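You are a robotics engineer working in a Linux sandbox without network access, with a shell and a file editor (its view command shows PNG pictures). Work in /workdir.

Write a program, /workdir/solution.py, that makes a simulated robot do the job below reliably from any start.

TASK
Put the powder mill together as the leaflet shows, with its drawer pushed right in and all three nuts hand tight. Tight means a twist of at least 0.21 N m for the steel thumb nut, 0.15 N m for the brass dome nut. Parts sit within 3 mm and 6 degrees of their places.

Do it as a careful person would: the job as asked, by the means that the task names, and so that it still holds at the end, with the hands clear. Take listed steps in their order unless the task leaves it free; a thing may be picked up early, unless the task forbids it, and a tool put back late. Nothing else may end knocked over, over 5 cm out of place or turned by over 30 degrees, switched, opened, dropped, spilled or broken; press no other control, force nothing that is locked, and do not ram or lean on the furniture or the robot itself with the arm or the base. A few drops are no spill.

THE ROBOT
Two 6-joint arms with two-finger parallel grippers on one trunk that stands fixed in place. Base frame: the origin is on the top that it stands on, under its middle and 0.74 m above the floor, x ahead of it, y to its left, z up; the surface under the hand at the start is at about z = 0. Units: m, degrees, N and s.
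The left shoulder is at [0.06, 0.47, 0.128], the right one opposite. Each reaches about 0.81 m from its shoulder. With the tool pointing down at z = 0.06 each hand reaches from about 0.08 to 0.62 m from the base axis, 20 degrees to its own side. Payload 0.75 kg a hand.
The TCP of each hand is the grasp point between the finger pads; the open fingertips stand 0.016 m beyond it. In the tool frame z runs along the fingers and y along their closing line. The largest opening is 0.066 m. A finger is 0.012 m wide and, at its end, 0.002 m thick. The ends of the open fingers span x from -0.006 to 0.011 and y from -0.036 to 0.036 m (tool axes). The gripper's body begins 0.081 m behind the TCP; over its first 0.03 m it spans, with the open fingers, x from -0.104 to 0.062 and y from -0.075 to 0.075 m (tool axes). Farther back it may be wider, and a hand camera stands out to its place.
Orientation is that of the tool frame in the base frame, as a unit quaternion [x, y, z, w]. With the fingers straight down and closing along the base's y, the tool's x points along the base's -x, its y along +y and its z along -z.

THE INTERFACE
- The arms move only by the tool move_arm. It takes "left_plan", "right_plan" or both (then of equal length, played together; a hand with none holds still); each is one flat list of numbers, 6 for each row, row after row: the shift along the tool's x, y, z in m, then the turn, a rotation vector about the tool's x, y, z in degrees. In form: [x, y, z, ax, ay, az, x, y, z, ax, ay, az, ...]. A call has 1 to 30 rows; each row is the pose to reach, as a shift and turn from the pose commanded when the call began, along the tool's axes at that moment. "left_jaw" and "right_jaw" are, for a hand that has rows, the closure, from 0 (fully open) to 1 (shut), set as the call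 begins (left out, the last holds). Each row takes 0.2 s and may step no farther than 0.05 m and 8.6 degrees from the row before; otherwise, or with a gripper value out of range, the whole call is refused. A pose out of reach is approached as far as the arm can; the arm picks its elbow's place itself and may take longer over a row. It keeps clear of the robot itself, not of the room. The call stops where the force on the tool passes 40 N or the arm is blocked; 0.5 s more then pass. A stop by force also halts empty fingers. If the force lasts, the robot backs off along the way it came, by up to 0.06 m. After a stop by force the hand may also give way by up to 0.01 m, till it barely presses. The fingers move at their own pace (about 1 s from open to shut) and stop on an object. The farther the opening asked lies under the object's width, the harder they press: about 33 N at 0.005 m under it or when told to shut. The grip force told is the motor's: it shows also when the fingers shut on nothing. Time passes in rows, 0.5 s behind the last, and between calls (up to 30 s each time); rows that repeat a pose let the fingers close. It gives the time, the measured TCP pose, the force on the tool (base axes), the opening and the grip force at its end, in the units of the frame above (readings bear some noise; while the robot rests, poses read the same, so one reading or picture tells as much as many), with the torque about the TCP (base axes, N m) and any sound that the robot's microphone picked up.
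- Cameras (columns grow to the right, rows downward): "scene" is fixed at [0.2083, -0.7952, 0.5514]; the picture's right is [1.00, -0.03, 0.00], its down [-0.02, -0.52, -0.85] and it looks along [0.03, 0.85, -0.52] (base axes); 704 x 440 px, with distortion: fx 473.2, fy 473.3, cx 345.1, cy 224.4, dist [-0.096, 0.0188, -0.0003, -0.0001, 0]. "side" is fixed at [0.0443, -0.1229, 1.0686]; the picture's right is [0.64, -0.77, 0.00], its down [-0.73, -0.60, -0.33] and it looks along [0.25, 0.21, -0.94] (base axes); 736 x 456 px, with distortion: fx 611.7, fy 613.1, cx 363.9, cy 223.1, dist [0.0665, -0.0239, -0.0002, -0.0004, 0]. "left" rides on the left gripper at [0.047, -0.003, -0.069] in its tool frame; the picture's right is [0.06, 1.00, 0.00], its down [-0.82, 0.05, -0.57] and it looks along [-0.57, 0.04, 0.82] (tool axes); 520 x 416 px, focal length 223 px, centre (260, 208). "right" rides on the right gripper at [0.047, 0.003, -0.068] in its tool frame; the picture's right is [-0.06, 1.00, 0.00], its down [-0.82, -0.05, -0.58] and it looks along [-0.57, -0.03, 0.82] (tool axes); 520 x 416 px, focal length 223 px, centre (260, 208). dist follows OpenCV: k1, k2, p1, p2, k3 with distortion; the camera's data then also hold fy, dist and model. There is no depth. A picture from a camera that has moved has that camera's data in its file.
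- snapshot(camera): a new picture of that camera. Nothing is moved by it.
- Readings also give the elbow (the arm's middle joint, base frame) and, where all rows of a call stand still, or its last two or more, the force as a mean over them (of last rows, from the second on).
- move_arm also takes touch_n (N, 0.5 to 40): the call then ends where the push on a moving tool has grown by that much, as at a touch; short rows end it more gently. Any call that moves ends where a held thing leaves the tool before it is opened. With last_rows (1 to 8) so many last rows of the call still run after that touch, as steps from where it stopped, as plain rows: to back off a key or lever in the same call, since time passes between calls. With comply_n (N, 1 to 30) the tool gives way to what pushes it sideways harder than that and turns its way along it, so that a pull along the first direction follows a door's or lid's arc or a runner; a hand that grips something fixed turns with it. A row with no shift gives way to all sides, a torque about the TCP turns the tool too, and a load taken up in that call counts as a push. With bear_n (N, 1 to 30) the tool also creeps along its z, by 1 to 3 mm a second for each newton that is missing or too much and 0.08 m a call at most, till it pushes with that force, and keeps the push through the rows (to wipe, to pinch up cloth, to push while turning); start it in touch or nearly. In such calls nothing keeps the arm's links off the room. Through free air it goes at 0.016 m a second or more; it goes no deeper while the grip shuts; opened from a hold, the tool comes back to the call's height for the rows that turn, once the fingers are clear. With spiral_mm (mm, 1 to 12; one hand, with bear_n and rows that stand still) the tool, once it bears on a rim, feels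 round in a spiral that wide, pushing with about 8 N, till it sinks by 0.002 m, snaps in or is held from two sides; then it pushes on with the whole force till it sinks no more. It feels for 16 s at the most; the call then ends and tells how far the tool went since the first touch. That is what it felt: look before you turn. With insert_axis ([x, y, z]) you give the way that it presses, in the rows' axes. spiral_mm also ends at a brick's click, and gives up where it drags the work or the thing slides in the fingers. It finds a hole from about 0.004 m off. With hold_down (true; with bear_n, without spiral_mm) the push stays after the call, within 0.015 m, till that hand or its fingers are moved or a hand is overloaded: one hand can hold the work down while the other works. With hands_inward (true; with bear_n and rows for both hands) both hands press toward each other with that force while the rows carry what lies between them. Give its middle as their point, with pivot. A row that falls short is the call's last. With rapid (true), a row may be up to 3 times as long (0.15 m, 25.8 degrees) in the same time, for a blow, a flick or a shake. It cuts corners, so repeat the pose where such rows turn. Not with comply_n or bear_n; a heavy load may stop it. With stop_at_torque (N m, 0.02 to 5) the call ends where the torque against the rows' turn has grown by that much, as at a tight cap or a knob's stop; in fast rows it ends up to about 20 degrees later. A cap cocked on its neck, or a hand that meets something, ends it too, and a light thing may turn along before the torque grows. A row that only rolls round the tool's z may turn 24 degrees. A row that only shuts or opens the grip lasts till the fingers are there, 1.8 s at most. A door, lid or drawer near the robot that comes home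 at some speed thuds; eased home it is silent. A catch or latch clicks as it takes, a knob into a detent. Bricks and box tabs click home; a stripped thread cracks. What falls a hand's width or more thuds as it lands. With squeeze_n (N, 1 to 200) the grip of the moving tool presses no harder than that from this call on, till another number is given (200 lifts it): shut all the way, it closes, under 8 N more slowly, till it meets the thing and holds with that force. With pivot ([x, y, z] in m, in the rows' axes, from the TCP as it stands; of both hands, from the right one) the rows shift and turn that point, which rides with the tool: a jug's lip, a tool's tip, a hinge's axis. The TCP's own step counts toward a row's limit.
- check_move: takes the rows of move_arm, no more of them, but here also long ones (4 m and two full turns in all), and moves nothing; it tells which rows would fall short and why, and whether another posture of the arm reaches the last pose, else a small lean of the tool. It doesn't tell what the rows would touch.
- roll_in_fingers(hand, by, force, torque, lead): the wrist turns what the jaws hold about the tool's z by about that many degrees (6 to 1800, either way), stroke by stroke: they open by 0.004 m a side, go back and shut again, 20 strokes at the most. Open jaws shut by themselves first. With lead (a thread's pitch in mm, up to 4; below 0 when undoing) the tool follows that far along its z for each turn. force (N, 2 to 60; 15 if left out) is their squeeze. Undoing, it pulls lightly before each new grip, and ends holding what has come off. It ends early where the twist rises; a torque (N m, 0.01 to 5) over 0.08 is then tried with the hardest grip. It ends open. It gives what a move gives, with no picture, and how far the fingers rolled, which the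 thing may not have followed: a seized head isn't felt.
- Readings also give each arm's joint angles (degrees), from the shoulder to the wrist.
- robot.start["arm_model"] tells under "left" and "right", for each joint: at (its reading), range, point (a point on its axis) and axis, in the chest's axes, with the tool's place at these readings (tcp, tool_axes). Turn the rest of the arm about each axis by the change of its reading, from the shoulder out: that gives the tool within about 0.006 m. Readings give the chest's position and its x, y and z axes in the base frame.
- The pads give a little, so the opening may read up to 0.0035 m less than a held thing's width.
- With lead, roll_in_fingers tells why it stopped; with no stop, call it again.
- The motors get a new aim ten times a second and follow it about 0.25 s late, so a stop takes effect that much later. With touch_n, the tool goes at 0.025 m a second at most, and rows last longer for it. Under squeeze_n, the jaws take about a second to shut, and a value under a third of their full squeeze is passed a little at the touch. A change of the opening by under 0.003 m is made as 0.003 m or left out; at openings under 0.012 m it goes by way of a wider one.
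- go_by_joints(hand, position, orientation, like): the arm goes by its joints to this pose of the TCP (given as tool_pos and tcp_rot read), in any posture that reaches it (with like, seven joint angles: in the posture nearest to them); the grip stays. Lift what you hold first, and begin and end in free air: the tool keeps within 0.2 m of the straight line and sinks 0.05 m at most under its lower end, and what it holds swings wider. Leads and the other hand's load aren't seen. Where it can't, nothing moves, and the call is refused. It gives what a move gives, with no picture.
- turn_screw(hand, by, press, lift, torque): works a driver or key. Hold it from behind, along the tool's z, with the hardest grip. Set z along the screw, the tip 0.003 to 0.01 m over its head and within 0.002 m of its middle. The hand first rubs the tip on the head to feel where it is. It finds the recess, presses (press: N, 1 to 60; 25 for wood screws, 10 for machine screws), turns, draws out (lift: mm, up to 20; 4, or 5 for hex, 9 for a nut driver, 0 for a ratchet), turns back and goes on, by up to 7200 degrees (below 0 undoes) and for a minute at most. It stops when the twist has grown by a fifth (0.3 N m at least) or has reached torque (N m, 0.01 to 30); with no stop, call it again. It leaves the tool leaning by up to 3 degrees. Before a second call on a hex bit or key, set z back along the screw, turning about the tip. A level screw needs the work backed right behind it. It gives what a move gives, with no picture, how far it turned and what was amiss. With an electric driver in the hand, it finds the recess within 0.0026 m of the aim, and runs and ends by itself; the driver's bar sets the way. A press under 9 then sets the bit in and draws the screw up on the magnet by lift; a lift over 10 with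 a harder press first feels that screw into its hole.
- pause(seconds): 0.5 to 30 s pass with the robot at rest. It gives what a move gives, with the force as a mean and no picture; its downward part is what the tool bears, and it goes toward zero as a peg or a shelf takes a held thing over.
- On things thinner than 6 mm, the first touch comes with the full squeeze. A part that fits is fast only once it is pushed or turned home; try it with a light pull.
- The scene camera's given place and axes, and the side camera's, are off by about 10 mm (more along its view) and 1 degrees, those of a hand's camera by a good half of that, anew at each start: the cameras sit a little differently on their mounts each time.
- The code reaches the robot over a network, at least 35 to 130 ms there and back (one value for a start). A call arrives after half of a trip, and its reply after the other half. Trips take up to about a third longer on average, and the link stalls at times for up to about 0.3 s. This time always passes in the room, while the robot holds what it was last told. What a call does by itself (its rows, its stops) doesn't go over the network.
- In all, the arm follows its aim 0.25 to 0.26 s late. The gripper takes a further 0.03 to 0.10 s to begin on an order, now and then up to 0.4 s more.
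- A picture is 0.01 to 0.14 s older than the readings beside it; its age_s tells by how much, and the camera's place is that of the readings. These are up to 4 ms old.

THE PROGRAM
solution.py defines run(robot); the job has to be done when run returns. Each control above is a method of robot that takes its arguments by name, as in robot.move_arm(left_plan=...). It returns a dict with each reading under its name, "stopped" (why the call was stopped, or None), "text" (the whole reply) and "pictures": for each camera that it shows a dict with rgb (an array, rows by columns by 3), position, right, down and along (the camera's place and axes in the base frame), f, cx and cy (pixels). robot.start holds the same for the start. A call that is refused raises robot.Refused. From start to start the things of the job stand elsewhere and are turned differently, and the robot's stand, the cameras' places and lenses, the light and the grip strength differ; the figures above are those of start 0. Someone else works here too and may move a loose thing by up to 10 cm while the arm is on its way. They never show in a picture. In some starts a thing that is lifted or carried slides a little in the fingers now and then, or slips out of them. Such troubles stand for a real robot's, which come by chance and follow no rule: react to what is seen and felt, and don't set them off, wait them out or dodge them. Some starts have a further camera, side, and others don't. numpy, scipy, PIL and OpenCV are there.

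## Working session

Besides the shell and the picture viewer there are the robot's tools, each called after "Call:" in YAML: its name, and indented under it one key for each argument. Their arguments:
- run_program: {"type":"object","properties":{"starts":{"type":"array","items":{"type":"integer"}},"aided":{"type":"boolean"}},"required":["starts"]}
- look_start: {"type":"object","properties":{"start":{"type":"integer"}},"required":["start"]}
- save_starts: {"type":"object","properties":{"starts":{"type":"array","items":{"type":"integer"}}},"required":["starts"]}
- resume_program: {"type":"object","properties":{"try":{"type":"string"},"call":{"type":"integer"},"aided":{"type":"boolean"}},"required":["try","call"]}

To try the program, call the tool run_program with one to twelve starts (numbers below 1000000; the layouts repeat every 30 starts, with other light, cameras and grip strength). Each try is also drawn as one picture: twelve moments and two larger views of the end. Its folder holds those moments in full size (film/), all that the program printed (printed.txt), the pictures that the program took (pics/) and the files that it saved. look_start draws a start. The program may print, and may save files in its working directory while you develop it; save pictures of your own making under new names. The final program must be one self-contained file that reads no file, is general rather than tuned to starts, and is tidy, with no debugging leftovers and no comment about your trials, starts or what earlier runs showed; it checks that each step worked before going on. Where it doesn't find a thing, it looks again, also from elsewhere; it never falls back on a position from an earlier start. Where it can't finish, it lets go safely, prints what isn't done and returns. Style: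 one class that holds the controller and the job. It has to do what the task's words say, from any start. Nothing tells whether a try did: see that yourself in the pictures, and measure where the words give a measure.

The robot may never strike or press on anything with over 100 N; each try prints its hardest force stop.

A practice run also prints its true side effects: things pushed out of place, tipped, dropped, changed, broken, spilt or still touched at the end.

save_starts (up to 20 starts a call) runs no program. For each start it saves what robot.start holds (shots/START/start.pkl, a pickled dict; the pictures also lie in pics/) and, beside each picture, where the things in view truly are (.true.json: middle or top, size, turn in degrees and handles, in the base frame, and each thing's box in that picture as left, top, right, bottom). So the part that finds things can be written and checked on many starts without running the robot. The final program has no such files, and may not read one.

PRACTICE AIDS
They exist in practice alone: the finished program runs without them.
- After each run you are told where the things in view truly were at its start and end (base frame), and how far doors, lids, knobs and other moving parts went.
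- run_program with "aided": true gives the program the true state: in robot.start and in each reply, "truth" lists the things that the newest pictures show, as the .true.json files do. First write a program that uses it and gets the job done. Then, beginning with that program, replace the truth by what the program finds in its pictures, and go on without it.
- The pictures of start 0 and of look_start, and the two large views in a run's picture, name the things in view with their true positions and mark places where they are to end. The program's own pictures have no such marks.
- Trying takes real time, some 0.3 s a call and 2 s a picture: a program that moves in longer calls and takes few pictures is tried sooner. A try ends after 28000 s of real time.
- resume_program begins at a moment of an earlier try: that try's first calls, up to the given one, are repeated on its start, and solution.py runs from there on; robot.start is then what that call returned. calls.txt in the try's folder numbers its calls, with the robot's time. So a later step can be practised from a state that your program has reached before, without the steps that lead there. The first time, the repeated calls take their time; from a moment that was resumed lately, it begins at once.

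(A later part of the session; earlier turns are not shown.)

```bash
cd /workdir; cat src/30_vision.py src/35_map.py src/36_parts.py src/37_find.py
```

```text
# ---------------------------------------------------------------------------- pictures

def camera_pose(shot):
    pose = shift(*shot['position'])
    pose[:3, :3] = Rotation.from_matrix(np.c_[shot['right'], shot['down'], shot['along']]).as_matrix()
    return pose


def direction_field(image):
    """The direction of the edges at each pixel, as the cosine and sine of twice its angle."""
    smooth = cv2.GaussianBlur(image, (0, 0), 0.7)
    dx, dy = cv2.Sobel(smooth, -1, 1, 0) / 8, cv2.Sobel(smooth, -1, 0, 1) / 8
    field = np.dstack([(dx * dx - dy * dy).sum(2), (2 * dx * dy).sum(2)])
    return field / ((dx * dx + dy * dy).sum(2, keepdims=True) + 40)


def doubled(normals):
    """Unit vectors in the form that a direction field has."""
    return np.c_[normals[:, 0] ** 2 - normals[:, 1] ** 2, 2 * normals[:, 0] * normals[:, 1]]


def develop(shot):
    """A picture with its light and its field of edge directions, sharp and blurred."""
    light = cv2.GaussianBlur(shot['rgb'].astype(np.float32) ** 2, (0, 0), 0.6)
    field = direction_field(np.sqrt(light))
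    return Record(rgb=shot['rgb'], light=light, field=field,
                  coarse=cv2.GaussianBlur(field, (0, 0), 1.8), focal=shot['f'],
                  centre=np.array([shot['cx'], shot['cy']]) - 0.5,
                  free=np.ones(light.shape[:2], np.uint8))


def project(picture, points):
    """Pixels of points in the camera's frame."""
    return points[..., :2] / np.maximum(points[..., 2:], 0.002) * picture.focal + picture.centre


def sample(image, pixels, mode=cv2.INTER_LINEAR):
    """The image at a table of pixels; zero outside it."""
    return cv2.remap(image, pixels.astype(np.float32), None, mode)


def blank(mask, picture, points):
    """Clears in a mask the convex hull of points that are given in the camera's frame."""
    pixels = project(picture, points[points[:, 2] > 0]).clip(-3e4, 3e4).round().astype(np.int32)
    if len(pixels):
        cv2.fillConvexPoly(mask, cv2.convexHull(pixels), 0)


def visible_edges(picture, body, pose, others=()):
    """Points on a shape's edges that the camera sees, and their normals in the picture.

    The poses of the shape and of the others that may hide it are in the camera's frame.
    """
    eye = inverse(pose)[:3, 3]
    edges = [(body.points, body.strides)]
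    edges += [edge for s in body.solids if s.kind == 'lathe' for edge in contour(s, eye)]
    points, strides = (np.vstack(part) for part in zip(*edges))
    seen = apply(pose, points)
    pixels = project(picture, seen)
    step = project(picture, apply(pose, points + strides)) - pixels
    length = np.linalg.norm(step, axis=1)
    height, width = picture.free.shape
    good = (seen[:, 2] > 0.02) & np.all((pixels > 4) & (pixels < [width - 5, height - 5]), 1)
    good &= length * seen[:, 2] > 0.25 * EDGE_STEP * picture.focal
    good &= np.diff(np.cumsum(length * good) // 2.5, prepend=-1) > 0
    index = np.flatnonzero(good)
    column, row = pixels[index].round().astype(int).T
    index = index[picture.free[row, column] > 0]
    for other, place in [(body, pose), *others]:
        back = inverse(place)
        index = index[~hidden(other, apply(back, seen[index]), back[:3, 3])]
    return points[index], step[index][:, ::-1] * [-1, 1] / length[index, None]


def edge_slopes(picture, pose, points):
    """How the points' pixels move with each of the six coordinates of a twist of the pose."""
    steps = np.diag([MM] * 3 + [0.5] * 3) * 0.01
    pixels = project(picture, apply(pose, points))
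    return np.stack([(project(picture, apply(pose @ twist(step), points)) - pixels) / step.sum()
                     for step in steps], -1)


def edge_agreement(picture, field, pose, twists, points, normals):
    """For each twist of the pose: how well the picture's edges run along the shape's, -1 to 1."""
    turns = Rotation.from_rotvec(twists[:, 3:], degrees=True).as_matrix()
    moved = points @ turns.transpose(0, 2, 1) + twists[:, None, :3]
    return (sample(field, project(picture, apply(pose, moved))) * doubled(normals)).sum(2).mean(1)


def search_pose(picture, pose, doubt, points, normals, random):
    """The twist, within the covariance doubt, that best lays the edges on the picture."""
    few = slice(None, None, 1 + len(points) // 160)
    points, normals = points[few], normals[few]
    slopes = edge_slopes(picture, pose, points)
    gain = np.einsum('nij,nik->jk', slopes, slopes) / len(points)
    values, axes = np.linalg.eigh(doubt)
    root = axes * np.sqrt(np.maximum(values, 0))
    pixels, mixes = np.linalg.eigh(root.T @ gain @ root)
    root, pixels = root @ mixes, np.sqrt(np.maximum(pixels, 1e-9))
    count = int(np.clip(np.prod(1 + 1.5 * pixels) * 8, 200, 6000))
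    tries = 1.3 * random.standard_normal((count, 6)) * np.minimum(pixels, 1)
    tries[0] = 0
    for field, scatter in ((picture.coarse, 2.0), (picture.coarse, 1.0), (picture.field, 0.5),
                           (picture.field, 0.0)):
        score = edge_agreement(picture, field, pose, tries @ root.T, points, normals)
        best = tries[np.argsort(0.004 * (tries ** 2).sum(1) - score)[:15]]
        noise = random.standard_normal((20, 15, 6)) * np.minimum(scatter / pixels, pixels).clip(0, 0.6)
        tries = np.vstack([best, (best + noise).reshape(-1, 6)])
    return root @ best[0]


def nearest_edges(picture, pixels, normals, reach):
    """The distance along each normal to the best edge within reach, and how clear that is."""
    along = np.arange(-reach - 1, reach + 1.25, 0.5)
    rays = pixels[:, None] + along[:, None] * normals[:, None]
    across = (normals[:, ::-1] * [1, -1])[:, None]
    light = sum(sample(picture.light, rays + k * across) for k in (-1.2, 0, 1.2)) / 3
    level = np.sqrt(gaussian_filter1d(light.mean(2), 8, axis=1, mode='nearest'))[:, 1:-1]
    slope = np.linalg.norm(light[:, 2:] - light[:, :-2], axis=2) / (2 * level + 20)
    left, middle, right = slope[:, :-2], slope[:, 1:-1], slope[:, 2:]
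    along = along[2:-2]
    merit = ((middle >= left) & (middle > right) & (middle > 3)) * np.sqrt(np.minimum(middle, 40))
    merit = merit * np.exp(-0.5 * (along / (0.6 * reach)) ** 2)
    peak = np.arange(len(pixels)), merit.argmax(1)
    bend = np.minimum(left[peak] - 2 * middle[peak] + right[peak], -1e-6)
    offset = along[peak[1]] + np.clip(0.25 * (left[peak] - right[peak]) / bend, -0.5, 0.5)
    return offset, (merit[peak] > 0) * np.minimum(middle[peak] / 15, 1)


def edge_evidence(picture, pose, points, normals, reach):
    """What the picture says about a twist of the pose, as information matrix and vector."""
    offset, weight = nearest_edges(picture, project(picture, apply(pose, points)), normals, reach)
    rows = np.einsum('ni,nij->nj', normals, edge_slopes(picture, pose, points))
    weight = weight / (1 + (offset / (0.35 * reach)) ** 2) / (1 + len(points) / 100) / 0.6 ** 2
    return rows.T * weight @ rows, rows.T * weight @ offset


# ---------------------------------------------------------------------------- the bench map

CELL = 2 * MM
MAP_CORNER = np.array([-0.16, -0.8])
MAP_SIZE = (500, 800)
MARGINS = (2 * MM, 4 * MM, 8 * MM, 14 * MM, 22 * MM)


def cells(points):
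    index = np.clip(((points[..., :2] - MAP_CORNER) / CELL).astype(int), 0, np.array(MAP_SIZE) - 1)
    return index[..., 0], index[..., 1]


def disc(radius):
    size = 2 * round(radius / CELL) + 1
    return cv2.getStructuringElement(cv2.MORPH_ELLIPSE, (size, size))


def clearance(reliefs, points):
    """The widest of the margins that the points keep from everything on the bench."""
    index, kept = cells(points), 0.0
    for margin, relief in zip(MARGINS, reliefs):
        if np.any(points[:, 2] < relief[index]):
            break
        kept = margin
    return kept


# ---------------------------------------------------------------------------- the parts

ANY_TURN = range(0, 360, 15)
LEANS = (0, 10, -10, 20, -20, 30, -30, 40, -40, 50, -50, 60, -60)


def handling(pinch, width, turns, floor, rim=False):
    """How a part is held.

    pinch is the point between the pads, width its thickness there and floor the least height
    of the fingertips, in mm of its own frame; turns are those that leave it looking the same.
    """
    return Record(pinch=np.array(pinch) * MM, width=width * MM, turns=turns, floor=floor * MM)


HANDLING = {
    'drawer': handling((-30, 0, 24), 56, (0,), 12),
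    'ring burr': handling((0, 0, 16), 46, ANY_TURN, 10),
    'spindle': handling((0, 0, 119), 9, range(0, 360, 60), 100),
    'hopper': handling((0, 41.4, 46), 3.2, ANY_TURN, 39),
    'bridge bar': handling((0, 0, 6), 22, (0, 180), 2),
    'thumb nut': handling((0, 0, 7), 28, ANY_TURN, 2),
    'collar': handling((0, 0, 10), 24, ANY_TURN, 3),
    'crank': handling((2, 0, 7), 22, (0,), 2),
    'dome nut': handling((0, 0, 7), 25, ANY_TURN, 2),
}


def grasp_pose(kind, flip, lean):
    """The pose of the TCP in a part's frame, with the tool leaning about its closing line."""
    hold = HANDLING[kind]
    on_axis = lean == 0 and kind.endswith('nut')
    grasp = (shift(*hold.pinch) @ turn('z', flip) @ turn('y', lean) @ DOWN
             @ shift(x=0 if on_axis else -3 * MM, z=-9 * MM))
    lowest = apply(grasp, finger_hull(0, 1, (0, 20)))[:, 2].min()
    return shift(z=max(0, hold.floor - lowest)) @ grasp


def gape(kind):
    """The opening with which the fingers come down round a part."""
    return min(OPENING, HANDLING[kind].width + 15 * MM)



# ---------------------------------------------------------------------------- finding things

def look_of(level, turns, *tints):
    """How a thing looks from above.

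    level is the height of its clearest outline, in mm, and turns are the ways it may point. The
    tints tell by how much its first solids are lighter, redder and yellower than the bench.
    """
    return Record(level=level * MM, turns=turns, tints=np.float32(tints))


BRASS, STEEL, WALNUT = (-0.5, 0.24, 0.68), (0.15, 0.03, 0.01), (-0.35, 0.31, 0.22)
LOOKS = {
    'mill': look_of(61.8, range(-24, 25, 4), WALNUT, WALNUT),
    'leaflet': look_of(0, range(-27, 28, 2), (0.35, 0.06, 0.08)),
    'drawer': look_of(33, range(0, 360, 5), (-0.25, 0.24, 0.35), (-0.45, 0.2, 0.5)),
    'ring burr': look_of(22, (0,), STEEL),
    'hopper': look_of(54, (0,), BRASS),
    'bridge bar': look_of(12, range(0, 180, 3), (-0.4, -0.25, 0.18)),
    'thumb nut': look_of(14, (0,), STEEL),
    'collar': look_of(18, (0,), (0.25, 0.07, 0.09)),
    'crank': look_of(8.5, range(0, 360, 4), (-0.4, 0.6, 0.07), (-0.4, 0.6, 0.07)),
    'dome nut': look_of(12, (0,), BRASS),
}
TO_TINT = np.float32([[1 / 3, 1, 0], [1 / 3, -1, 1], [1 / 3, 0, -1]])
WORK_AREA = np.s_[80:420, 50:790]


def overhead(picture, level):
    """A picture laid on the bench map at a height: its edges, its tint and each cell's weight."""
    lens = np.diag([picture.focal, picture.focal, 1.0])
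    lens[:2, 2] = picture.centre
    x, y = MAP_CORNER + CELL / 2
    warp = lens @ inverse(picture.camera)[:3] @ [[0, CELL, x], [CELL, 0, y], [0, 0, level], [0, 0, 1]]
    rays = np.dstack([*np.indices(picture.free.shape)[::-1], np.ones(picture.free.shape)]) @ inverse(lens).T
    steep = np.maximum(-rays @ picture.camera[2, :3] / np.linalg.norm(rays, axis=2), 0)
    height = max(picture.camera[2, 3] - level, 0.1)
    light = cv2.GaussianBlur(picture.light, (0, 0), 0.3 * CELL * picture.focal / height)
    laid, weight = (cv2.warpPerspective(image, warp, MAP_SIZE[::-1], flags=cv2.WARP_INVERSE_MAP | cv2.INTER_LINEAR)
                    for image in (np.sqrt(light), np.float32(picture.unknown * steep ** 4 * 0.3 / height)))
    tint = cv2.transform(cv2.log(laid + 8), TO_TINT.T)
    bench = tint[WORK_AREA][weight[WORK_AREA] > 0.1]
    return direction_field(laid), tint - (np.median(bench[::5], axis=0) if len(bench) else 0), weight


def likeness(tint, wanted):
    """How near the tints of a map are to the wanted one, from 0 to 1."""
    scale = np.float32([0.6, 0.06, 0.06]) + np.float32([0, 0.3, 0.3]) * np.abs(wanted)
    return np.exp(-0.5 * np.square(tint - wanted) @ scale ** -2)


def template_mean(layer, points, values):
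    """For each cell: the mean of a map at these offsets, each taken times its value."""
    index = (points[:, :2] / CELL).round().astype(int)
    half = np.abs(index).max()
    kernel = np.zeros((2 * half + 1,) * 2, np.float32)
    np.add.at(kernel, tuple((index + half).T), values / len(points))
    return cv2.filter2D(layer, -1, kernel, borderType=cv2.BORDER_CONSTANT)


def match_map(kind, pictures):
    """For each cell of the bench map: how well a kind of thing fits there, and at which turn."""
    look, body = LOOKS[kind], SHAPES[kind]
    layers, total = 0, 0.15
    for picture in pictures:
        field, tint, weight = overhead(picture, look.level)
        layers = layers + weight * np.stack([*cv2.split(field), *(likeness(tint, t) for t in look.tints)])
        total = total + weight
    layers = layers / total
    outline = (np.abs(body.points[:, 2] - look.level) < 0.5 * MM) & (np.abs(body.strides[:, 2]) < 0.01 * MM)
    faces = [np.unique((np.vstack(solid.skin) * [1, 1, 0]).round(3), axis=0) for solid in body.solids]
    best, turns = np.zeros(MAP_SIZE), np.zeros(MAP_SIZE)
    for angle in look.turns:
        spin = turn('z', angle)
        along = apply(spin, body.strides[outline])[:, :2]
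        wanted = doubled(along / np.linalg.norm(along, axis=1, keepdims=True) * [1, -1])
        edges = sum(template_mean(layers[k], apply(spin, body.points[outline]), wanted[:, k]) for k in (0, 1))
        colour = np.mean([template_mean(layer, apply(spin, face), 1) for layer, face in zip(layers[2:], faces)], 0)
        score = (edges + 0.2) * np.sqrt(np.maximum(colour, 0))
        turns[score > best] = angle
        best = np.maximum(best, score)
    return best, turns


def best_matches(score, turns, count, apart):
    """The poses and scores of the best few places of a match map within the work area."""
    left = np.zeros(MAP_SIZE)
    left[WORK_AREA] = score[WORK_AREA]
    for _ in range(count):
        cell = np.unravel_index(left.argmax(), MAP_SIZE)
        yield shift(*(MAP_CORNER + CELL * (np.array(cell) + 0.5))) @ turn('z', turns[cell]), left[cell]
        cv2.circle(left, (int(cell[1]), int(cell[0])), int(apart / CELL), 0, -1)
```

```bash
cd /workdir; cat src/40_state.py src/50_motion.py
```

```text
# ---------------------------------------------------------------------------- the job

ARM_DOUBT = block_diag(spread(1.5, 1.5, 2, 0.3, 0.3, 0.3), np.diag([1.5, 1.5, 1.5, 2.5, 2, 1.5]) ** 2)
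SLACK_DOUBT = np.diag([0.1, 0.12, 0.12, 0.2, 0.2, 0.2]) ** 2
MOUNT_DOUBT = spread(4.5, 4.5, 9, 0.5, 0.5, 0.5)
FIT_DOUBT = spread(0.15, 0.15, 0.2, 0.1, 0.1, 0.1)
FIXED = np.zeros((6, 6))


class MillAssembly:
    """The controller and the job."""

    def __init__(self, robot):
        self.robot = robot
        self.random = np.random.default_rng(0)
        self.state = np.zeros(0)
        self.cov = np.zeros((0, 0))
        self.things = {}
        self.clutter = np.zeros(MAP_SIZE, np.float32)
        self.arms = [Record(name=name, side=side, parent=None, anchor=None, load=None,
                            slot=self.new_slot(block_diag(ARM_DOUBT, SLACK_DOUBT)),
                            sag=np.zeros(6), play=JOINT_PLAY)
                     for name, side in SIDES.items()]
        self.read(robot.start)
        for arm in self.arms:
            arm.aim = arm.fitted_at = arm.joints
            mount = (inverse(arm_links(arm.side, arm.joints)[2])
                     @ camera_pose(robot.start['pictures'][arm.name]))
            arm.camera = Record(parent=arm, anchor=mount, slot=self.new_slot(MOUNT_DOUBT))

    # ------------------------------------------------------------------ what is where

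    def new_slot(self, covariance):
        start = len(self.state)
        self.state = np.r_[self.state, np.zeros(len(covariance))]
        self.cov = block_diag(self.cov, covariance)
        return np.arange(start, len(self.state))

    def add_thing(self, name, kind, pose, doubt, parent=None):
        thing = self.things.get(name) or Record(name=name, kind=kind, shape=SHAPES[kind],
                                                slot=self.new_slot(FIXED))
        self.things[name] = thing
        self.attach(thing, parent, pose, doubt)
        return thing

    def attach(self, thing, parent, pose, doubt):
        """Forgets where a thing was: it is now at this pose, and moves with that parent."""
        thing.parent = parent
        thing.anchor = pose if parent is None else inverse(self.pose(parent)) @ pose
        self.state[thing.slot] = 0
        self.cov[thing.slot, :] = self.cov[:, thing.slot] = 0
        self.loosen(thing, doubt)

    def loosen(self, thing, doubt):
        self.cov[np.ix_(thing.slot, thing.slot)] += doubt

    def tool(self, arm, joints, state=None):
        """Where the TCP truly is at these joint readings."""
        base, offset, slack = (self.state if state is None else state)[arm.slot].reshape(3, 6)
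        foot = shoulder(arm.side)
        return (shift(*foot) @ twist(base) @ shift(*-foot)
                @ arm_links(arm.side, joints + offset + slack)[2])

    def joints_for(self, arm, tool):
        """The joint readings at which the TCP truly is at this pose."""
        base, offset, slack = self.state[arm.slot].reshape(3, 6)
        foot = shoulder(arm.side)
        return arm_joints(arm.side, shift(*foot) @ inverse(twist(base)) @ shift(*-foot) @ tool) - offset - slack

    def pose(self, item, picture=None, state=None):
        """The pose of a hand, a camera or a thing, now or when a picture was taken."""
        state = self.state if state is None else state
        if item.anchor is None:
            return self.tool(item, picture.joints[item.name] if picture else item.joints, state)
        local = item.anchor @ twist(state[item.slot])
        return local if item.parent is None else self.pose(item.parent, picture, state) @ local

    def in_view(self, thing, picture, state):
        """A thing's pose in the camera, and how its twist changes with the state."""
        def seen(values):
            return (inverse(self.pose(picture.arm.camera, picture, values))
                    @ self.pose(thing, picture, values))

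        pose, slopes = seen(state), np.zeros((6, len(state)))
        back, slots = inverse(pose), set()
        for item in (thing, picture.arm.camera):
            while item is not None:
                slots.update(item.slot[self.cov[item.slot, item.slot] > 0])
                item = item.parent
        for k in slots:
            nudged = state.copy()
            nudged[k] += 1e-5
            change = (back @ seen(nudged)) / 1e-5
            slopes[:, k] = *change[:3, 3], *np.degrees([change[2, 1], change[0, 2], change[1, 0]])
        return pose, slopes

    def fit(self, thing, picture, least=0.3):
        """Lays a thing's edges on a picture and, where they agree, corrects the state.

        Returns whether they did, or None where too little of the thing is in view.
        """
        to_camera = inverse(self.pose(picture.arm.camera, picture))
        others = [(other.shape, to_camera @ self.pose(other, picture))
                  for other in self.things.values() if other is not thing]
        state = self.state
        pose, slopes = self.in_view(thing, picture, state)
        points, normals = visible_edges(picture, thing.shape, pose, others)
        if len(points) < 12:
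            return None
        guess = pose @ twist(search_pose(picture, pose, slopes @ self.cov @ slopes.T + FIT_DOUBT,
                                         points, normals, self.random))
        for reach in (3, 2.5, 2, 1.5):
            points, normals = visible_edges(picture, thing.shape, guess, others)
            if len(points) < 12:
                return None
            information, pull = edge_evidence(picture, guess, points, normals, reach)
            pose, slopes = self.in_view(thing, picture, state)
            miss = untwist(inverse(guess) @ pose) + slopes @ (self.state - state)
            link = self.cov @ slopes.T
            doubt = slopes @ link + FIT_DOUBT
            blend = inverse(np.eye(6) + information @ doubt)
            push = blend @ (pull - information @ miss)
            state = self.state + link @ push
            guess = guess @ twist(miss + doubt @ push)
        thing.agreement = edge_agreement(picture, picture.field, guess, np.zeros((1, 6)), points, normals)[0]
        thing.surprise = np.sqrt(push @ doubt @ push)
        thing.count = len(points)
        if thing.agreement < least or thing.surprise > 6:
            return False
        self.state = state
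        self.cov = self.cov - link @ blend @ information @ link.T
        self.cov = (self.cov + self.cov.T) / 2
        return True

    def as_picture(self, arm, shot):
        picture = develop(shot)
        picture.arm, picture.width = arm, arm.width
        picture.joints = {each.name: each.joints for each in self.arms}
        picture.joints[arm.name] = arm_joints(arm.side, camera_pose(shot) @ inverse(arm.camera.anchor))
        return picture

    def mask_fingers(self, picture):
        camera = picture.arm.camera
        to_camera = inverse(camera.anchor @ twist(self.state[camera.slot]))
        for side in (1, -1):
            root = finger_hull(picture.width, side, (54, 72))
            for hull in (np.vstack([finger_hull(picture.width, side, (0, 72)), [-0.04, side * picture.width / 2, -0.09]]),
                         np.vstack([root, root + [0, 0.1 * side, 0], [-0.04, 0.15 * side, -0.09]])):
                pixels = project(picture, apply(to_camera, hull)).round().astype(np.int32)
                cv2.fillConvexPoly(picture.free, cv2.convexHull(pixels), 0)
        picture.free = cv2.erode(picture.free, np.ones((5, 5), np.uint8))

    def calibrate_mount(self, picture):
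        """Finds the camera's place on the gripper from the fingers in its picture."""
        arm = picture.arm
        fingers = Record(name='fingers', shape=finger_edges(picture.width), parent=arm,
                         anchor=np.eye(4), slot=self.new_slot(FIXED))
        return any(self.fit(fingers, picture, least=0.6) for _ in range(3))

    def age_slack(self, picture):
        """What was learnt of the slack in the joints fades as the arm moves on."""
        arm = picture.arm
        kept = np.exp(-np.abs(picture.joints[arm.name] - arm.fitted_at).sum() / 80 - 0.02)
        arm.fitted_at, slot = picture.joints[arm.name], arm.slot[12:]
        self.state[slot] *= kept
        self.cov[slot, :] *= kept
        self.cov[:, slot] *= kept
        self.cov[np.ix_(slot, slot)] += (1 - kept ** 2) * SLACK_DOUBT

    def look(self, arm):
        """A new picture from a hand's camera, already used to locate that hand by the mill."""
        picture = self.as_picture(arm, self.robot.snapshot(camera=arm.name)['pictures'][arm.name])
        self.mask_fingers(picture)
        self.age_slack(picture)
        if 'mill' in self.things:
            self.fit(self.things['mill'], picture)
        return picture

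    # ------------------------------------------------------------------ moving

    def read(self, reply):
        for arm in self.arms:
            tool = shift(*reply[arm.name + '_tool_pos'])
            tool[:3, :3] = Rotation.from_quat(reply[arm.name + '_tcp_rot']).as_matrix()
            arm.joints = arm_joints(arm.side, tool)
            arm.width = reply[arm.name + '_gripper_width']
        return reply

    def send(self, arm, aims, width=None, **options):
        """Plays joint aims as rows of move_arm. Returns whether all of them were played."""
        aims = subdivide(arm.side, [arm.aim, *aims], 0.048, 8.3)[1:]
        if width is not None:
            options[arm.name + '_jaw'] = float(np.clip(1 - width / OPENING, 0, 1))
        for start in range(0, len(aims), 30):
            batch = aims[start:start + 30]
            back = inverse(arm_links(arm.side, arm.aim)[2])
            rows = np.ravel([untwist(back @ arm_links(arm.side, aim)[2]) for aim in batch])
            reply = self.read(self.robot.move_arm(**{arm.name + '_plan': rows.tolist()}, **options))
            arm.aim = batch[-1]
            if reply['stopped'] or any('reach' in key for key in reply):
                arm.aim = arm.joints
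                return False
        return True

    def drive(self, arm, path, width=None, free=True, **options):
        """Goes through joint waypoints, aiming past each by the lag that friction causes.

        In free air, that lag is learnt from where the arm comes to rest.
        """
        start = last = arm.joints
        lag, way, aims = arm.aim - start, np.zeros(6), []
        for goal in subdivide(arm.side, [start, *path], 0.04, 7.5)[1:]:
            moving = np.abs(goal - last) > 0.06
            way = np.where(moving, np.sign(goal - last), way)
            lag = np.where(moving, arm.sag + way * arm.play, lag)
            last = np.where(moving, goal, last)
            aims.append(last + lag)
        if not self.send(arm, aims, width, **options):
            return False
        if free:
            short = (last - arm.joints) * (way != 0)
            arm.sag = arm.sag + 0.35 * short
            arm.play = np.clip(arm.play + 0.25 * short * way * (np.abs(last - start) > 0.7), 0.05, 2.5)
        return True

    def straight(self, arm, start, end, stride):
        """Joint waypoints along the straight line between two poses of the tool."""
        step = untwist(inverse(start) @ end)
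        count = int(max(np.linalg.norm(step[:3]) / stride, np.linalg.norm(step[3:]) / 5)) + 1
        return [self.joints_for(arm, start @ twist(step * (k + 1) / count)) for k in range(count)]

    def slide(self, arm, goal, stride=0.012, **options):
        """Moves the tool in a straight line, as far as the arm reaches."""
        path = list(itertools.takewhile(lambda joints: joints[2] > 15,
                                        self.straight(arm, self.pose(arm), goal, stride)))
        return bool(path) and self.drive(arm, path, **options)

    def settle(self, arm, goal, tolerance=1 * MM, point=np.zeros(3), **options):
        """Slides to a pose until a point of the tool's frame is within tolerance of its place."""
        for _ in range(4):
            self.slide(arm, goal, **options)
            error = apply(goal, point) - apply(self.pose(arm), point)
            if np.linalg.norm(error * [1, 1, 0.6]) < tolerance:
                break

    def set_jaws(self, arm, width):
        """Opens or shuts the fingers, with the joints relaxed so that they don't creep on."""
        self.send(arm, [arm.joints + arm.sag], width)

    def roll(self, arm, degrees, step=23.0, **options):
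        """Turns the hand about its own axis, clockwise as seen from above. Returns the reply."""
        count = int(abs(degrees) / step) + 1
        rows = np.outer(np.arange(1, count + 1) / count, [0, 0, 0, 0, 0, degrees])
        reply = self.read(self.robot.move_arm(**{arm.name + '_plan': rows.ravel().tolist()}, **options))
        arm.aim = arm.joints if reply['stopped'] else arm.aim - arm.side * degrees * np.eye(6)[5]
        return reply

    def regain_aim(self, arm):
        """Sets the commanded pose anew after calls that have moved it by themselves."""
        aim = arm.joints + arm.sag
        tool = arm_links(arm.side, aim)[2]
        self.read(self.robot.go_by_joints(
            hand=arm.name, position=tool[:3, 3].tolist(), like=np.insert(aim, 2, 0).tolist(),
            orientation=Rotation.from_matrix(tool[:3, :3]).as_quat().tolist()))
        arm.aim = aim
```

```bash
cd /workdir; cat src/60_plan.py src/70_handle.py
```

```text
    # ------------------------------------------------------------------ planning

    def other(self, arm):
        return self.arms[arm is self.arms[0]]

    def reliefs(self, without=(), hand=None):
        """Height maps of all that stands on the bench, grown by each of the margins."""
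        clouds = [apply(self.pose(thing), thing.shape.skin) for thing in self.things.values()
                  if thing.name not in without and not any(arm.load is thing for arm in self.arms)]
        if hand:
            clouds.append(apply(self.pose(hand), gripper_points(hand.width)))
        points, relief = np.vstack([np.zeros((1, 3)), *clouds]), self.clutter.copy()
        np.maximum.at(relief, cells(points), points[:, 2].astype(np.float32))
        return [cv2.dilate(relief, disc(margin)) for margin in MARGINS]

    def held(self, arm):
        """The pose of the load in the tool's frame."""
        return arm.load.anchor @ twist(self.state[arm.load.slot])

    def stations(self, arm, joints):
        """Joint waypoints above and around a pose, drawn toward the shoulder where need be."""
        moves = [shift(z=z) for z in (0.02, 0.05, 0.09, 0.14, 0.2, 0.27)]
        moves += [turn('z', angle) @ shift(x=x, z=z) @ turn('z', -angle)
                  for angle in range(0, 360, 45) for x, z in ((0.05, 0.005), (0.11, 0.02), (0.08, 0.1))]
        for move in moves:
            tool = move @ arm_links(arm.side, joints)[2]
            for _ in range(30):
                if arm_joints(arm.side, tool)[2] > 26:
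                    break
                tool[:2, 3] += 0.015 * (shoulder(arm.side) - tool[:3, 3])[:2]
            if in_range(arm_joints(arm.side, tool)):
                yield arm_joints(arm.side, tool)

    def route(self, arm, goal, width):
        """The shortest joint path to a goal that keeps the hand and its load off everything."""
        reliefs = self.reliefs(hand=self.other(arm))
        points = np.vstack([gripper_points(width), finger_points(arm.width)])
        if arm.load:
            points = np.vstack([points, apply(self.held(arm), arm.load.shape.skin[::7])])
        ends = [self.tool(arm, joints) for joints in (arm.joints, goal)]

        def free(joints, widest):
            tool = self.tool(arm, joints)
            margin = min(widest, *(0.3 * gap(tool, end) for end in ends))
            if margin < 1.5 * MARGINS[0]:
                return True
            moved = apply(tool, points)
            relief = reliefs[np.searchsorted(MARGINS, margin, side='right') - 1]
            return np.all(moved[:, 2] - margin > relief[cells(moved)])

        stations = [*self.stations(arm, arm.joints), *self.stations(arm, goal)]
        for widest in MARGINS[:0:-1]:
            nodes = np.array([arm.joints, goal, *(joints for joints in stations if free(joints, widest))])
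            tools = [self.tool(arm, joints) for joints in nodes]
            length = np.array([[gap(a, b) for a in tools] for b in tools]) + 0.03
            length += MM * np.abs(nodes[:, None] - nodes).max(2)
            checked = set()
            for _ in range(250):
                before = dijkstra(length, indices=0, return_predecessors=True)[1]
                if before[1] < 0:
                    break
                path = [1]
                while path[0] != 0:
                    path.insert(0, before[path[0]])
                for a, b in set(zip(path, path[1:])) - checked:
                    steps = np.linspace(nodes[a], nodes[b], int(length[a, b] / 0.012) + 2)
                    if not all(free(joints, widest) for joints in self.random.permutation(steps)):
                        length[a, b] = length[b, a] = 0
                        break
                    checked.add((a, b))
                else:
                    return np.repeat(nodes[path[1:]], 2, axis=0)[:-1]
        raise RuntimeError(f'the {arm.name} arm has no free way')

    def travel(self, arm, tool, width=None, alone=True):
        """Takes the tool to a pose over whatever is in the way; the other arm makes room."""
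        if alone and abs(self.other(arm).joints[0]) > 8:
            self.park(self.other(arm))
        self.drive(arm, self.route(arm, self.joints_for(arm, tool), width or arm.width), width)

    def park(self, arm):
        rest = arm_joints(arm.side, shift(0.3, arm.side * SHOULDER[1], 0.28) @ DOWN)
        self.drive(arm, self.route(arm, rest, arm.width))

    def effort(self, arm, tool, lift, reliefs, points):
        """How awkward it is to come down by lift to this pose; infinite where it can't be done."""
        low, high = self.joints_for(arm, tool), self.joints_for(arm, shift(z=lift) @ tool)
        if not (in_range(low) and in_range(high)) or np.abs(high - low).max() > 60:
            return np.inf
        room = clearance(reliefs, apply(tool, points))
        if room == 0:
            return np.inf
        glance = 180 - tilt(tool @ arm.camera.anchor)
        return (0.012 / room + max(0, 50 - high[2]) / 20 + max(0, glance - 45) / 15
                + max(0, 25 - abs(low[4])) / 10 + abs(low[3]) / 100 + abs(low[5]) / 400)

    def plan_move(self, part, seats, lift, leans=LEANS, through=()):
        """The easiest way to take a part and come down with it by lift on one of the seats."""
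        hold, start = HANDLING[part.kind], self.pose(part)
        open_hand, loose_hand = gripper_points(gape(part.kind)), gripper_points(hold.width + 8 * MM)
        at_start, at_end = self.reliefs([part.name]), self.reliefs([part.name, *through])
        best = Record(cost=np.inf)
        for arm, flip, lean in itertools.product(self.arms, (0, 180), leans):
            if abs(lean) / 20 > best.cost:
                continue
            grasp = grasp_pose(part.kind, flip, lean)
            takes = [self.effort(arm, start @ turn('z', angle) @ grasp, 0.04, at_start, open_hand)
                     for angle in hold.turns]
            if min(takes) == np.inf:
                continue
            puts = [self.effort(arm, seat @ grasp, lift, at_end, loose_hand) for seat in seats]
            cost = min(takes) + min(puts) + abs(lean) / 20
            if cost < best.cost:
                best = Record(cost=cost, arm=arm, grasp=grasp, lean=lean, turn=hold.turns[np.argmin(takes)],
                              seat=int(np.argmin(puts)))
        return best

    # ------------------------------------------------------------------ taking and putting

    def pick(self, part, plan):
        """Takes a part from the bench as planned. Returns whether the hand now holds it."""
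        arm, hold = plan.arm, HANDLING[part.kind]
        yaws = 3 if len(hold.turns) < 3 else 0
        part.anchor = self.pose(part) @ turn('z', plan.turn)
        self.attach(part, None, part.anchor, spread(3, 3, 0, 0, 0, yaws))

        def over(lift):
            return shift(z=lift) @ self.pose(part) @ plan.grasp

        tips = apply(plan.grasp, np.array([0, 0, FINGERTIP]))[2]
        above = min(part.shape.skin[:, 2].max() - tips, 0.022) + 6 * MM
        self.travel(arm, over(above + 0.022), gape(part.kind))
        if not self.fit(part, self.look(arm)):
            return False
        self.settle(arm, over(above), 1.3 * MM)
        self.loosen(part, spread(0.5, 0.5, 0, 0, 0, yaws / 5))
        if not self.fit(part, self.look(arm)):
            return False
        self.settle(arm, over(0), 1.2 * MM, stride=0.006)
        lying = self.pose(part)
        self.set_jaws(arm, 0)
        print('   grip', part.name, arm.width, untwist(inverse(lying @ plan.grasp) @ self.pose(arm)) * [1000, 1000, 1000, 1, 1, 1])
        if abs(arm.width + 1.5 * MM - hold.width) > 3.5 * MM or arm.width < 0.3 * MM:
            self.set_jaws(arm, gape(part.kind))
            self.slide(arm, shift(z=above + 0.02) @ self.pose(arm))
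            return False
        across = apply(inverse(self.pose(arm)) @ lying, hold.pinch)[1]
        centred = self.pose(arm) @ shift(y=-across) @ inverse(self.pose(arm)) @ lying
        self.attach(part, arm, centred, spread(0.8, 0.8, 0.8, 1.5, 1.5, yaws / 2))
        arm.load = part
        return True

    def carry(self, arm, pose):
        """The pose of the tool that brings its load to this pose."""
        return pose @ inverse(self.held(arm))

    def release(self, arm, rise=0.03, parent=None):
        part, arm.load = arm.load, None
        self.attach(part, parent, self.pose(part), FIXED)
        self.set_jaws(arm, min(OPENING, HANDLING[part.kind].width + 8 * MM))
        self.slide(arm, shift(z=rise) @ self.pose(arm))

    def offset(self, part, seat):
        """The twist from a seat to where the part is."""
        return untwist(inverse(seat) @ self.pose(part))

    def check_load(self, arm, slip=1.0):
        """Finds the load between the fingers, where it may have slid or swung."""
        picture = self.look(arm)
        for scale in (slip, 3 * slip):
            self.loosen(arm.load, spread_of(inverse(PAD) @ self.held(arm),
                                            scale ** 2 * spread(0.7, 0.1, 0.7, 0.4, 2, 0.4)))
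            if self.fit(arm.load, picture, least=0.45):
                return True
        return False

    def hover(self, arm, seat, height, tolerance=0.7 * MM):
        """Holds the load at this height over its seat and corrects both by a picture."""
        self.settle(arm, self.carry(arm, seat() @ shift(z=height)), tolerance, self.held(arm)[:3, 3])
        return self.check_load(arm, 0.5)

    def sink(self, arm, seat, side=(0.0, 0.0), end=0.0, push=4 * MM):
        """Lowers the load toward the height end until it stops. Returns its height over the seat."""
        height = goal = self.offset(arm.load, seat)[2]
        while goal > end - push and height - goal < push:
            goal = max(goal - 5 * MM, end - push)
            self.slide(arm, self.carry(arm, seat @ shift(*side, goal)), stride=2.5 * MM, free=False)
            height = self.offset(arm.load, seat)[2]
            print('   sink', np.round(self.offset(arm.load, seat) * [1000, 1000, 1000, 1, 1, 1], 1), round(goal * 1000, 1), self.robot.last[arm.name + '_force'])
        return height
```

```bash
cd /workdir/dev; cat build.py harness.py helpers.py
```

```text
import glob,sys
src=''.join(open(f).read() for f in sorted(glob.glob('/workdir/src/[1-9]*.py')))
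if len(sys.argv)>1 and sys.argv[1]!='final':
    src+='\n'+open('/workdir/dev/harness.py').read()+'\n'+open('/workdir/dev/'+sys.argv[1]+'.py').read()
    for a in sys.argv[2:]: src+='\n'+a+'\n'
compile(src,'solution.py','exec'); open('/workdir/solution.py','w').write(src); print(len(src.splitlines()),'lines')
import pickle, os, time, traceback
from PIL import Image
np.set_printoptions(linewidth=200,suppress=True,precision=2)
U=np.array([1000,1000,1000,1,1,1.])
RESUME=None; VERBOSE=1; OVERLAY=True
class Spy:
    def __init__(s,robot,n=0): s.r=robot; s.n=n; s.start=robot.start; s.Refused=robot.Refused; s.truth=robot.start.get('truth'); s.last=robot.start
    def __getattr__(s,k):
        f=getattr(s.r,k)
        def call(**a):
            s.n+=1; rep=f(**a)
            if rep.get('truth'): s.truth=rep['truth']
            if 't' in rep: s.last=rep
            extra={x:v for x,v in rep.items() if not x.startswith(('left_','right_','chest')) and x not in('text','pictures','truth','t','taken') and 'allow a turn' not in x and v is not None}
            if extra: print(f'  #{s.n} {k}',extra)
            return rep
        return call
NAMES={'powder drawer':'drawer','ring burr':'ring burr','burr spindle':'spindle','brass hopper':'hopper','green bridge bar':'bridge bar','cream spacer collar':'collar','red crank':'crank','steel thumb nut':'thumb nut','brass dome nut':'dome nut'}
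def truepose(t):
    k=NAMES[t['name']]; x,y=t['centre'][:2]; z=t['foot_top_z'][0]; yaw=t['yaw']
    if k=='drawer': return shift(x,y,z)@turn('z',yaw+90)@shift(x=.0087)
    if k=='crank': return shift(x,y,z)@turn('z',yaw)@shift(x=-.0367)
    return shift(x,y,z)@turn('z',yaw)
class Dev(MillAssembly):
    def __init__(s,robot):
        if RESUME:
            d=pickle.load(open(RESUME,'rb')); n=d.pop('n'); s.__dict__.update(d); s.robot=Spy(robot,n)
            for t in s.things.values():
                if t.kind in SHAPES: t.shape=SHAPES[t.kind]
        else: super().__init__(Spy(robot))
        s.pic=None
    def checkpoint(s,tag):
        d={k:v for k,v in s.__dict__.items() if k not in('robot','pic')}; d['n']=s.robot.n
        sh={n:t.shape for n,t in s.things.items()}
        for t in s.things.values():
            if t.kind in SHAPES: t.shape=None
        pickle.dump(d,open(f'ck_{tag}.pkl','wb'))
        for n,t in s.things.items(): t.shape=sh[n]
        print(f'== checkpoint {tag} call {s.robot.n} t={s.robot.last["t"]}',flush=True)
    def fit(s,thing,picture,*a,**k):
        p0=inverse(s.pose(picture.arm.camera,picture))@s.pose(thing,picture)
        r=super().fit(thing,picture,*a,**k)
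        if r is not None and (VERBOSE>1 or (VERBOSE and (thing.name!='mill' or not r or thing.surprise>3))):
            d=untwist(inverse(p0)@inverse(s.pose(picture.arm.camera,picture))@s.pose(thing,picture))*U
            print(f'  #{getattr(picture,"n",s.robot.n)} fit {thing.name} {r} a={thing.agreement:.2f} s={thing.surprise:.1f} n={thing.count} d={np.round(d,1)}')
        return r
    def look(s,arm):
        s.flush(); s.pic=super().look(arm); s.pic.n=s.robot.n; return s.pic
    def send(s,*a,**k):
        s.flush(); return super().send(*a,**k)
    def flush(s):
        p,s.pic=s.pic,None
        if p is None or not OVERLAY: return
        C=inverse(s.pose(p.arm.camera,p)); sc=[(t.shape,C@s.pose(t,p)) for t in s.things.values()]
        os.makedirs('ov',exist_ok=True)
        E=[project(p,apply(M,visible_edges(p,sh,M,sc[:k]+sc[k+1:])[0])) for k,(sh,M) in enumerate(sc)]
        pickle.dump(dict(rgb=p.rgb,free=np.packbits(p.free),focal=p.focal,edges=np.vstack([np.empty((0,2))]+E),poses={n:(t.kind,M) for (n,t),(_,M) in zip(s.things.items(),sc)},cam=inverse(C),tool=s.pose(p.arm,p),joints=p.joints[p.arm.name],arm=p.arm.name,width=p.width,truth=s.robot.truth),open(f'ov/{p.n:04d}.pkl','wb'))
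    def report(s):
        for a in s.arms: print(a.name,'base',s.state[a.slot[:6]]*U,'off',s.state[a.slot[6:12]],'eye',s.state[a.camera.slot]*U,'\n   sag',a.sag,'play',a.play)
    def truth(s,kind):
        for t in s.robot.truth or []:
            if NAMES.get(t["name"])==kind and (kind!="thumb nut" or t["centre"][2]>.012):
                m=inverse(s.pose(s.things['mill'])) if 'mill' in s.things else np.eye(4)
                print('  truth',kind,'mill frame',np.round(apply(m,np.array(t['centre']))*1000,1),'z',t['foot_top_z'],'yaw',round(t['yaw']-heading(inverse(m)),1),'tilt',t['tilt'])
def guarded(d,f):
    try: f(d)
    except Exception: traceback.print_exc(file=__import__('sys').stdout)
    d.flush()
def where(s,part,seat):
    d=untwist(inverse(seat)@s.pose(part))*U; return np.round(d,1)
def bring(s,name,seats,clear,entry,through=(),leans=LEANS):
    part=s.things[name]
    plan=s.plan_move(part,seats(),clear+.004,leans,through); print(name,plan.arm.name,round(plan.cost,1),plan.lean,plan.turn,plan.seat)
    arm=plan.arm
    assert s.pick(part,plan); s.slide(arm,shift(z=.035)@s.pose(arm)); s.check_load(arm); s.truth(part.kind); print('   est',s.pose(part)[:3,3]*1000,tilt(s.pose(part)))
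    seat=lambda:seats()[plan.seat]
    s.travel(arm,s.carry(arm,seat()@shift(z=clear))); s.check_load(arm)
    s.hover(arm,seat,entry+.004); s.truth(part.kind); print(where(s,part,seat()))
    return arm,part,seat
def finish(s,arm,part,seat,doubt,rise=.03):
    s.check_load(arm); s.truth(part.kind); print(where(s,part,seat()))
    s.release(arm,rise); s.attach(part,s.things['mill'],seat(),doubt); s.fit(part,s.look(arm)); s.truth(part.kind); print(where(s,part,seat()))
    s.checkpoint(part.name.replace(' ',''))
def millseats(s,z,turns=ANY_TURN,x=0,y=0): return lambda:[s.pose(s.things['mill'])@shift(x,y,z)@turn('z',t) for t in turns]
def tr(s,name):
    return [(t['foot_top_z'][0],round(t['yaw'],1),t['tilt']) for t in s.robot.truth if t['name']==name]
def twistof(s,arm): return float(np.dot(s.robot.last[arm.name+'_moment'],s.pose(arm)[:3,2]))
def show(s,arm,tag):
    print(tag,'t',s.robot.last['t'],'tcp',np.round(apply(inverse(s.pose(s.things['mill'])),s.pose(arm)[:3,3])*1000,1),'roll %.1f lag %.2f'%(arm.joints[5],(arm.aim-arm.joints)[5]),'w',arm.width,'tw %.2f'%twistof(s,arm),tr(s,'brass dome nut'),tr(s,'red crank'))
def over_nut(s,arm,centre):
    x,y,_=centre-shoulder(arm.side)
    for lean in np.arange(0,12,.5):
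        tool=shift(*centre)@turn('z',np.degrees(np.arctan2(y,x)))@turn('y',-lean)@DOWN@shift(z=-.009)
        if s.joints_for(arm,tool)[2]>26: break
    return tool
```

```bash
cd /workdir/dev; cat t9.py t10.py t11.py off.py cal0.py fd0.py
```

```text
exec(open('/workdir/dev/helpers.py').read())
def tr(s,name):
    return [(t['foot_top_z'][0],round(t['yaw'],1),t['tilt']) for t in s.robot.truth if t['name']==name]
def twistof(s,arm): return float(np.dot(s.robot.last[arm.name+'_moment'],s.pose(arm)[:3,2]))
def show(s,arm,tag):
    print(tag,'t',s.robot.last['t'],'tcp',np.round(apply(inverse(s.pose(s.things['mill'])),s.pose(arm)[:3,3])*1000,1),'roll %.1f lag %.2f'%(arm.joints[5],(arm.aim-arm.joints)[5]),'w',arm.width,'tw %.2f'%twistof(s,arm),tr(s,'brass dome nut'),tr(s,'red crank'))
def over_nut(s,arm,centre):
    x,y,_=centre-shoulder(arm.side)
    for lean in np.arange(0,12,.5):
        tool=shift(*centre)@turn('z',np.degrees(np.arctan2(y,x)))@turn('y',-lean)@DOWN@shift(z=-.009)
        if s.joints_for(arm,tool)[2]>26: break
    return tool
def job(s):
    left,arm=s.arms; mill=s.things['mill']; crank=s.things['crank']
    stop=shift(*s.pose(mill)[:3,3])@turn('z',95)@shift(x=.072,z=.186)@turn('y',-98)
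    print(s.joints_for(left,stop),s.joints_for(left,stop@shift(z=-.05)))
    s.travel(left,stop@shift(z=-.05),0,alone=False); print(left.joints,s.robot.last['left_joint angles'],left.aim)
    p=s.look(left); print(mill.agreement,mill.surprise,mill.count)
    s.settle(left,stop,.003); print(untwist(inverse(stop)@s.pose(left))*U); s.look(left);  print(mill.agreement,mill.surprise,mill.count)
    s.robot.snapshot(camera='scene')
    s.checkpoint('blocked')
    z=.185
    for k in range(12):
        s.roll(arm,160-arm.joints[5],stop_at_torque=0.1); st=s.robot.last['stopped']; s.look(arm); show(s,arm,'turn')
        if st: break
        s.set_jaws(arm,.034); s.roll(arm,-160-arm.joints[5]); 
        z=max(.178,z-.0008)
        s.settle(arm,over_nut(s,arm,apply(s.pose(mill),np.array([0,0,z+.006])))@turn('z',-160),.0012); s.set_jaws(arm,0); show(s,arm,'regrip')
    s.checkpoint('snug')
    for k in range(14):
        if arm.joints[5]>165: break
        s.roll(arm,3 if k<8 else 8); s.look(arm); show(s,arm,'on')
def run(robot): guarded(Dev(robot),job)
exec(open('/workdir/dev/helpers.py').read())
def rollhold(s,arm,deg,step=8,hold=4):
    n=int(np.ceil(abs(deg)/step)); rows=np.outer(np.r_[np.arange(1,n+1)/n,[1]*hold],[0,0,0,0,0,deg])
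    r=s.read(s.robot.move_arm(**{arm.name+'_plan':rows.ravel().tolist()})); arm.aim=arm.aim-arm.side*deg*np.eye(6)[5]; return r
def job(s):
    left,arm=s.arms; mill=s.things['mill']; crank=s.things['crank']
    s.set_jaws(arm,.034); s.regain_aim(arm); s.roll(arm,-160-arm.joints[5]); 
    s.settle(arm,over_nut(s,arm,apply(s.pose(mill),np.array([0,0,.179+.006])))@turn('z',-160),.0012); s.set_jaws(arm,0); show(s,arm,'regrip')
    for k in range(19):
        r=rollhold(s,arm,16)
        if k%2: s.look(arm)
        show(s,arm,'on')
        if k==0: print(r['text'])
    s.checkpoint('tight')
    s.slide(left,s.pose(left)@shift(z=-.06)); s.park(left)
    s.set_jaws(arm,.034); s.roll(arm,-160-arm.joints[5]); s.set_jaws(arm,0); s.roll(arm,270,step=11); s.look(arm); show(s,arm,'round')
    s.set_jaws(arm,.04); s.slide(arm,shift(z=.025)@s.pose(arm)); arm.load=None; s.attach(s.things['dome nut'],mill,s.pose(mill)@shift(z=.179),FIXED)
    s.park(arm); s.look(arm); show(s,arm,'end')
    s.checkpoint('done')
def run(robot): guarded(Dev(robot),job)
VIEWS=[(0.27,0.10,90,0),(0.37,0.20,90,0),(0.32,0.30,0,8),(0.24,0.22,-35,0),(0.16,0.20,0,0),(0.28,0.45,80,0)]
def job(s):
    rec=[]
    keep=lambda a,shot: rec.append(dict(arm=a.name,shot=shot,joints={b.name:b.joints for b in s.arms},width=a.width))
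    for a in s.arms: keep(a,s.robot.start['pictures'][a.name])
    for a in s.arms: s.regain_aim(a)
    for a in s.arms:
        for x,y,yaw,lean in VIEWS:
            s.travel(a,shift(x,a.side*y,.28)@turn('z',-a.side*yaw)@turn('y',-lean)@DOWN)
            keep(a,s.robot.snapshot(camera=a.name)['pictures'][a.name])
    pickle.dump(dict(start={k:v for k,v in s.robot.start.items() if k!='pictures'},rec=rec),open('survey.pkl','wb'))
def run(robot): guarded(Dev(robot),job)
"""offline access to the whole program"""
import glob as _g
exec(compile(''.join(open(_f).read() for _f in sorted(_g.glob('/workdir/src/[1-9]*.py'))),'prog','exec'))
open('/tmp/prog.py','w').write(''.join(open(_f).read() for _f in sorted(_g.glob('/workdir/src/[1-9]*.py'))))
import pickle, json, sys, time
from PIL import Image
from lib import tile,dots
np.set_printoptions(linewidth=200,suppress=True,precision=2)
U=np.array([1000,1000,1000,1,1,1.])
LAY=pickle.load(open('/workdir/tmp/lay.pkl','rb'))
NAMES={'powder drawer':'drawer','ring burr':'ring burr','burr spindle':'spindle','brass hopper':'hopper','green bridge bar':'bridge bar','cream spacer collar':'collar','red crank':'crank','steel thumb nut':'thumb nut','brass dome nut':'dome nut'}
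def truepose(t):
    k=NAMES[t['name']]; x,y=t['centre'][:2]; z=t['foot_top_z'][0]; yaw=t['yaw']
    if k=='drawer': return shift(x,y,z)@turn('z',yaw+90)@shift(x=.0087)
    if k=='crank': return shift(x,y,z)@turn('z',yaw)@shift(x=-.0367)
    return shift(x,y,z)@turn('z',yaw)
def truemill(n):
    t=[t for t in LAY[n%30] if t['name']=='burr spindle'][0]
    return shift(*t['centre'][:2])@turn('z',t['yaw']+90)@shift(-.04,-.275)
STARTS=[120,135,140,142,148,129,143,123,141,149,138,130,144,132]
def load(n,cls=None):
    d=pickle.load(open(_g.glob(f'/workdir/runs/*_start{n}/survey.pkl')[-1],'rb'))
    st=dict(d['start']); st['pictures']={r['arm']:r['shot'] for r in d['rec'][:2]}
    s=(cls or MillAssembly)(Record(start=st)); pics=[]
    for r in d['rec']:
        a=[a for a in s.arms if a.name==r['arm']][0]
        for b in s.arms: b.joints=r['joints'][b.name]
        a.width=r['width']; pics.append(s.as_picture(a,r['shot']))
    for p in pics[:2]: assert s.calibrate_mount(p)
    for p in pics: s.mask_fingers(p)
    return s,pics
from off import *
out={}
for n in STARTS:
    s,pics=load(n); m=s.add_thing('mill','mill',truemill(n),spread(2,2,0,0,0,1)); r=[]
    for p in pics:
        s.age_slack(p); ok=s.fit(m,p); r.append('-' if ok is None else f"{'' if ok else '!'}{m.agreement:.2f}/{m.count}")
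    for a in s.arms: s.state[a.slot[12:]]=0
    print(n,*r); out[n]=[(p.rgb,p.free,p.focal,p.centre,s.pose(p.arm.camera,p)) for p in pics]
pickle.dump(out,open('/workdir/tmp/cal0.pkl','wb'))
from off import *
D=pickle.load(open('/workdir/tmp/cal0.pkl','rb'))
kinds=sys.argv[1].split(',') if len(sys.argv)>1 else [k for k in LOOKS if k not in('mill','leaflet')]
for n in list(D)[:int(sys.argv[2]) if len(sys.argv)>2 else 99]:
    pics=[]
    if kinds==['mill']:
        s,pics=load(n)
        for p in pics: p.camera=s.pose(p.arm.camera,p); p.unknown=p.free.copy()
    else:
      for r in D[n]:
        p=develop(dict(rgb=r[0],f=r[2],cx=r[3][0]+.5,cy=r[3][1]+.5)); p.camera=r[4]; p.unknown=r[1].copy(); pics.append(p)
    known=[('mill',truemill(n))]+[('leaflet',shift(*t['centre'][:2])@turn('z',t['yaw']+90)) for t in LAY[n%30] if 'leaflet' in t['name']]
    for p in pics:
        for k,M in known:
            if k not in kinds and kinds!=['mill']:
              for so in SHAPES[k].solids: blank(p.unknown,p,apply(inverse(p.camera)@M,np.vstack(so.skin)[::3]))
    o=[]; t0=time.time()
    for k in kinds:
        sc,tu=match_map(k,pics)
        T=[truepose(t) for t in LAY[n%30] if NAMES.get(t['name'])==k]+[M for kk,M in known if kk==k]
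        r=[]
        for P,v in best_matches(sc,tu,3 if k=='leaflet' else len(T)+1,{'leaflet':.35,'mill':.08}.get(k,.02)):
            e=min(T,key=lambda M:np.linalg.norm((M-P)[:3,3])); d=np.linalg.norm((e-P)[:3,3])*1000; da=(heading(P)-heading(e)+180)%360-180
            near=[NAMES[t['name']][:2] for t in LAY[n%30] if t['name'] in NAMES and np.linalg.norm(np.array(t['centre'][:2])-P[:2,3])<.03]
            big=k in('leaflet','mill')
            r.append(f'{v:.2f}'+(f'[{d:.0f}'+(f',{da:.0f}' if len(LOOKS[k].turns)>1 else '')+']' if d<(90 if big else 9) else 'x'+(str(np.round(P[:2,3],2)) if big else ''.join(near))))
        o.append(k[:2]+' '+' '.join(r))
    print(n,' | '.join(o),f'{time.time()-t0:.0f}s',flush=True)
```

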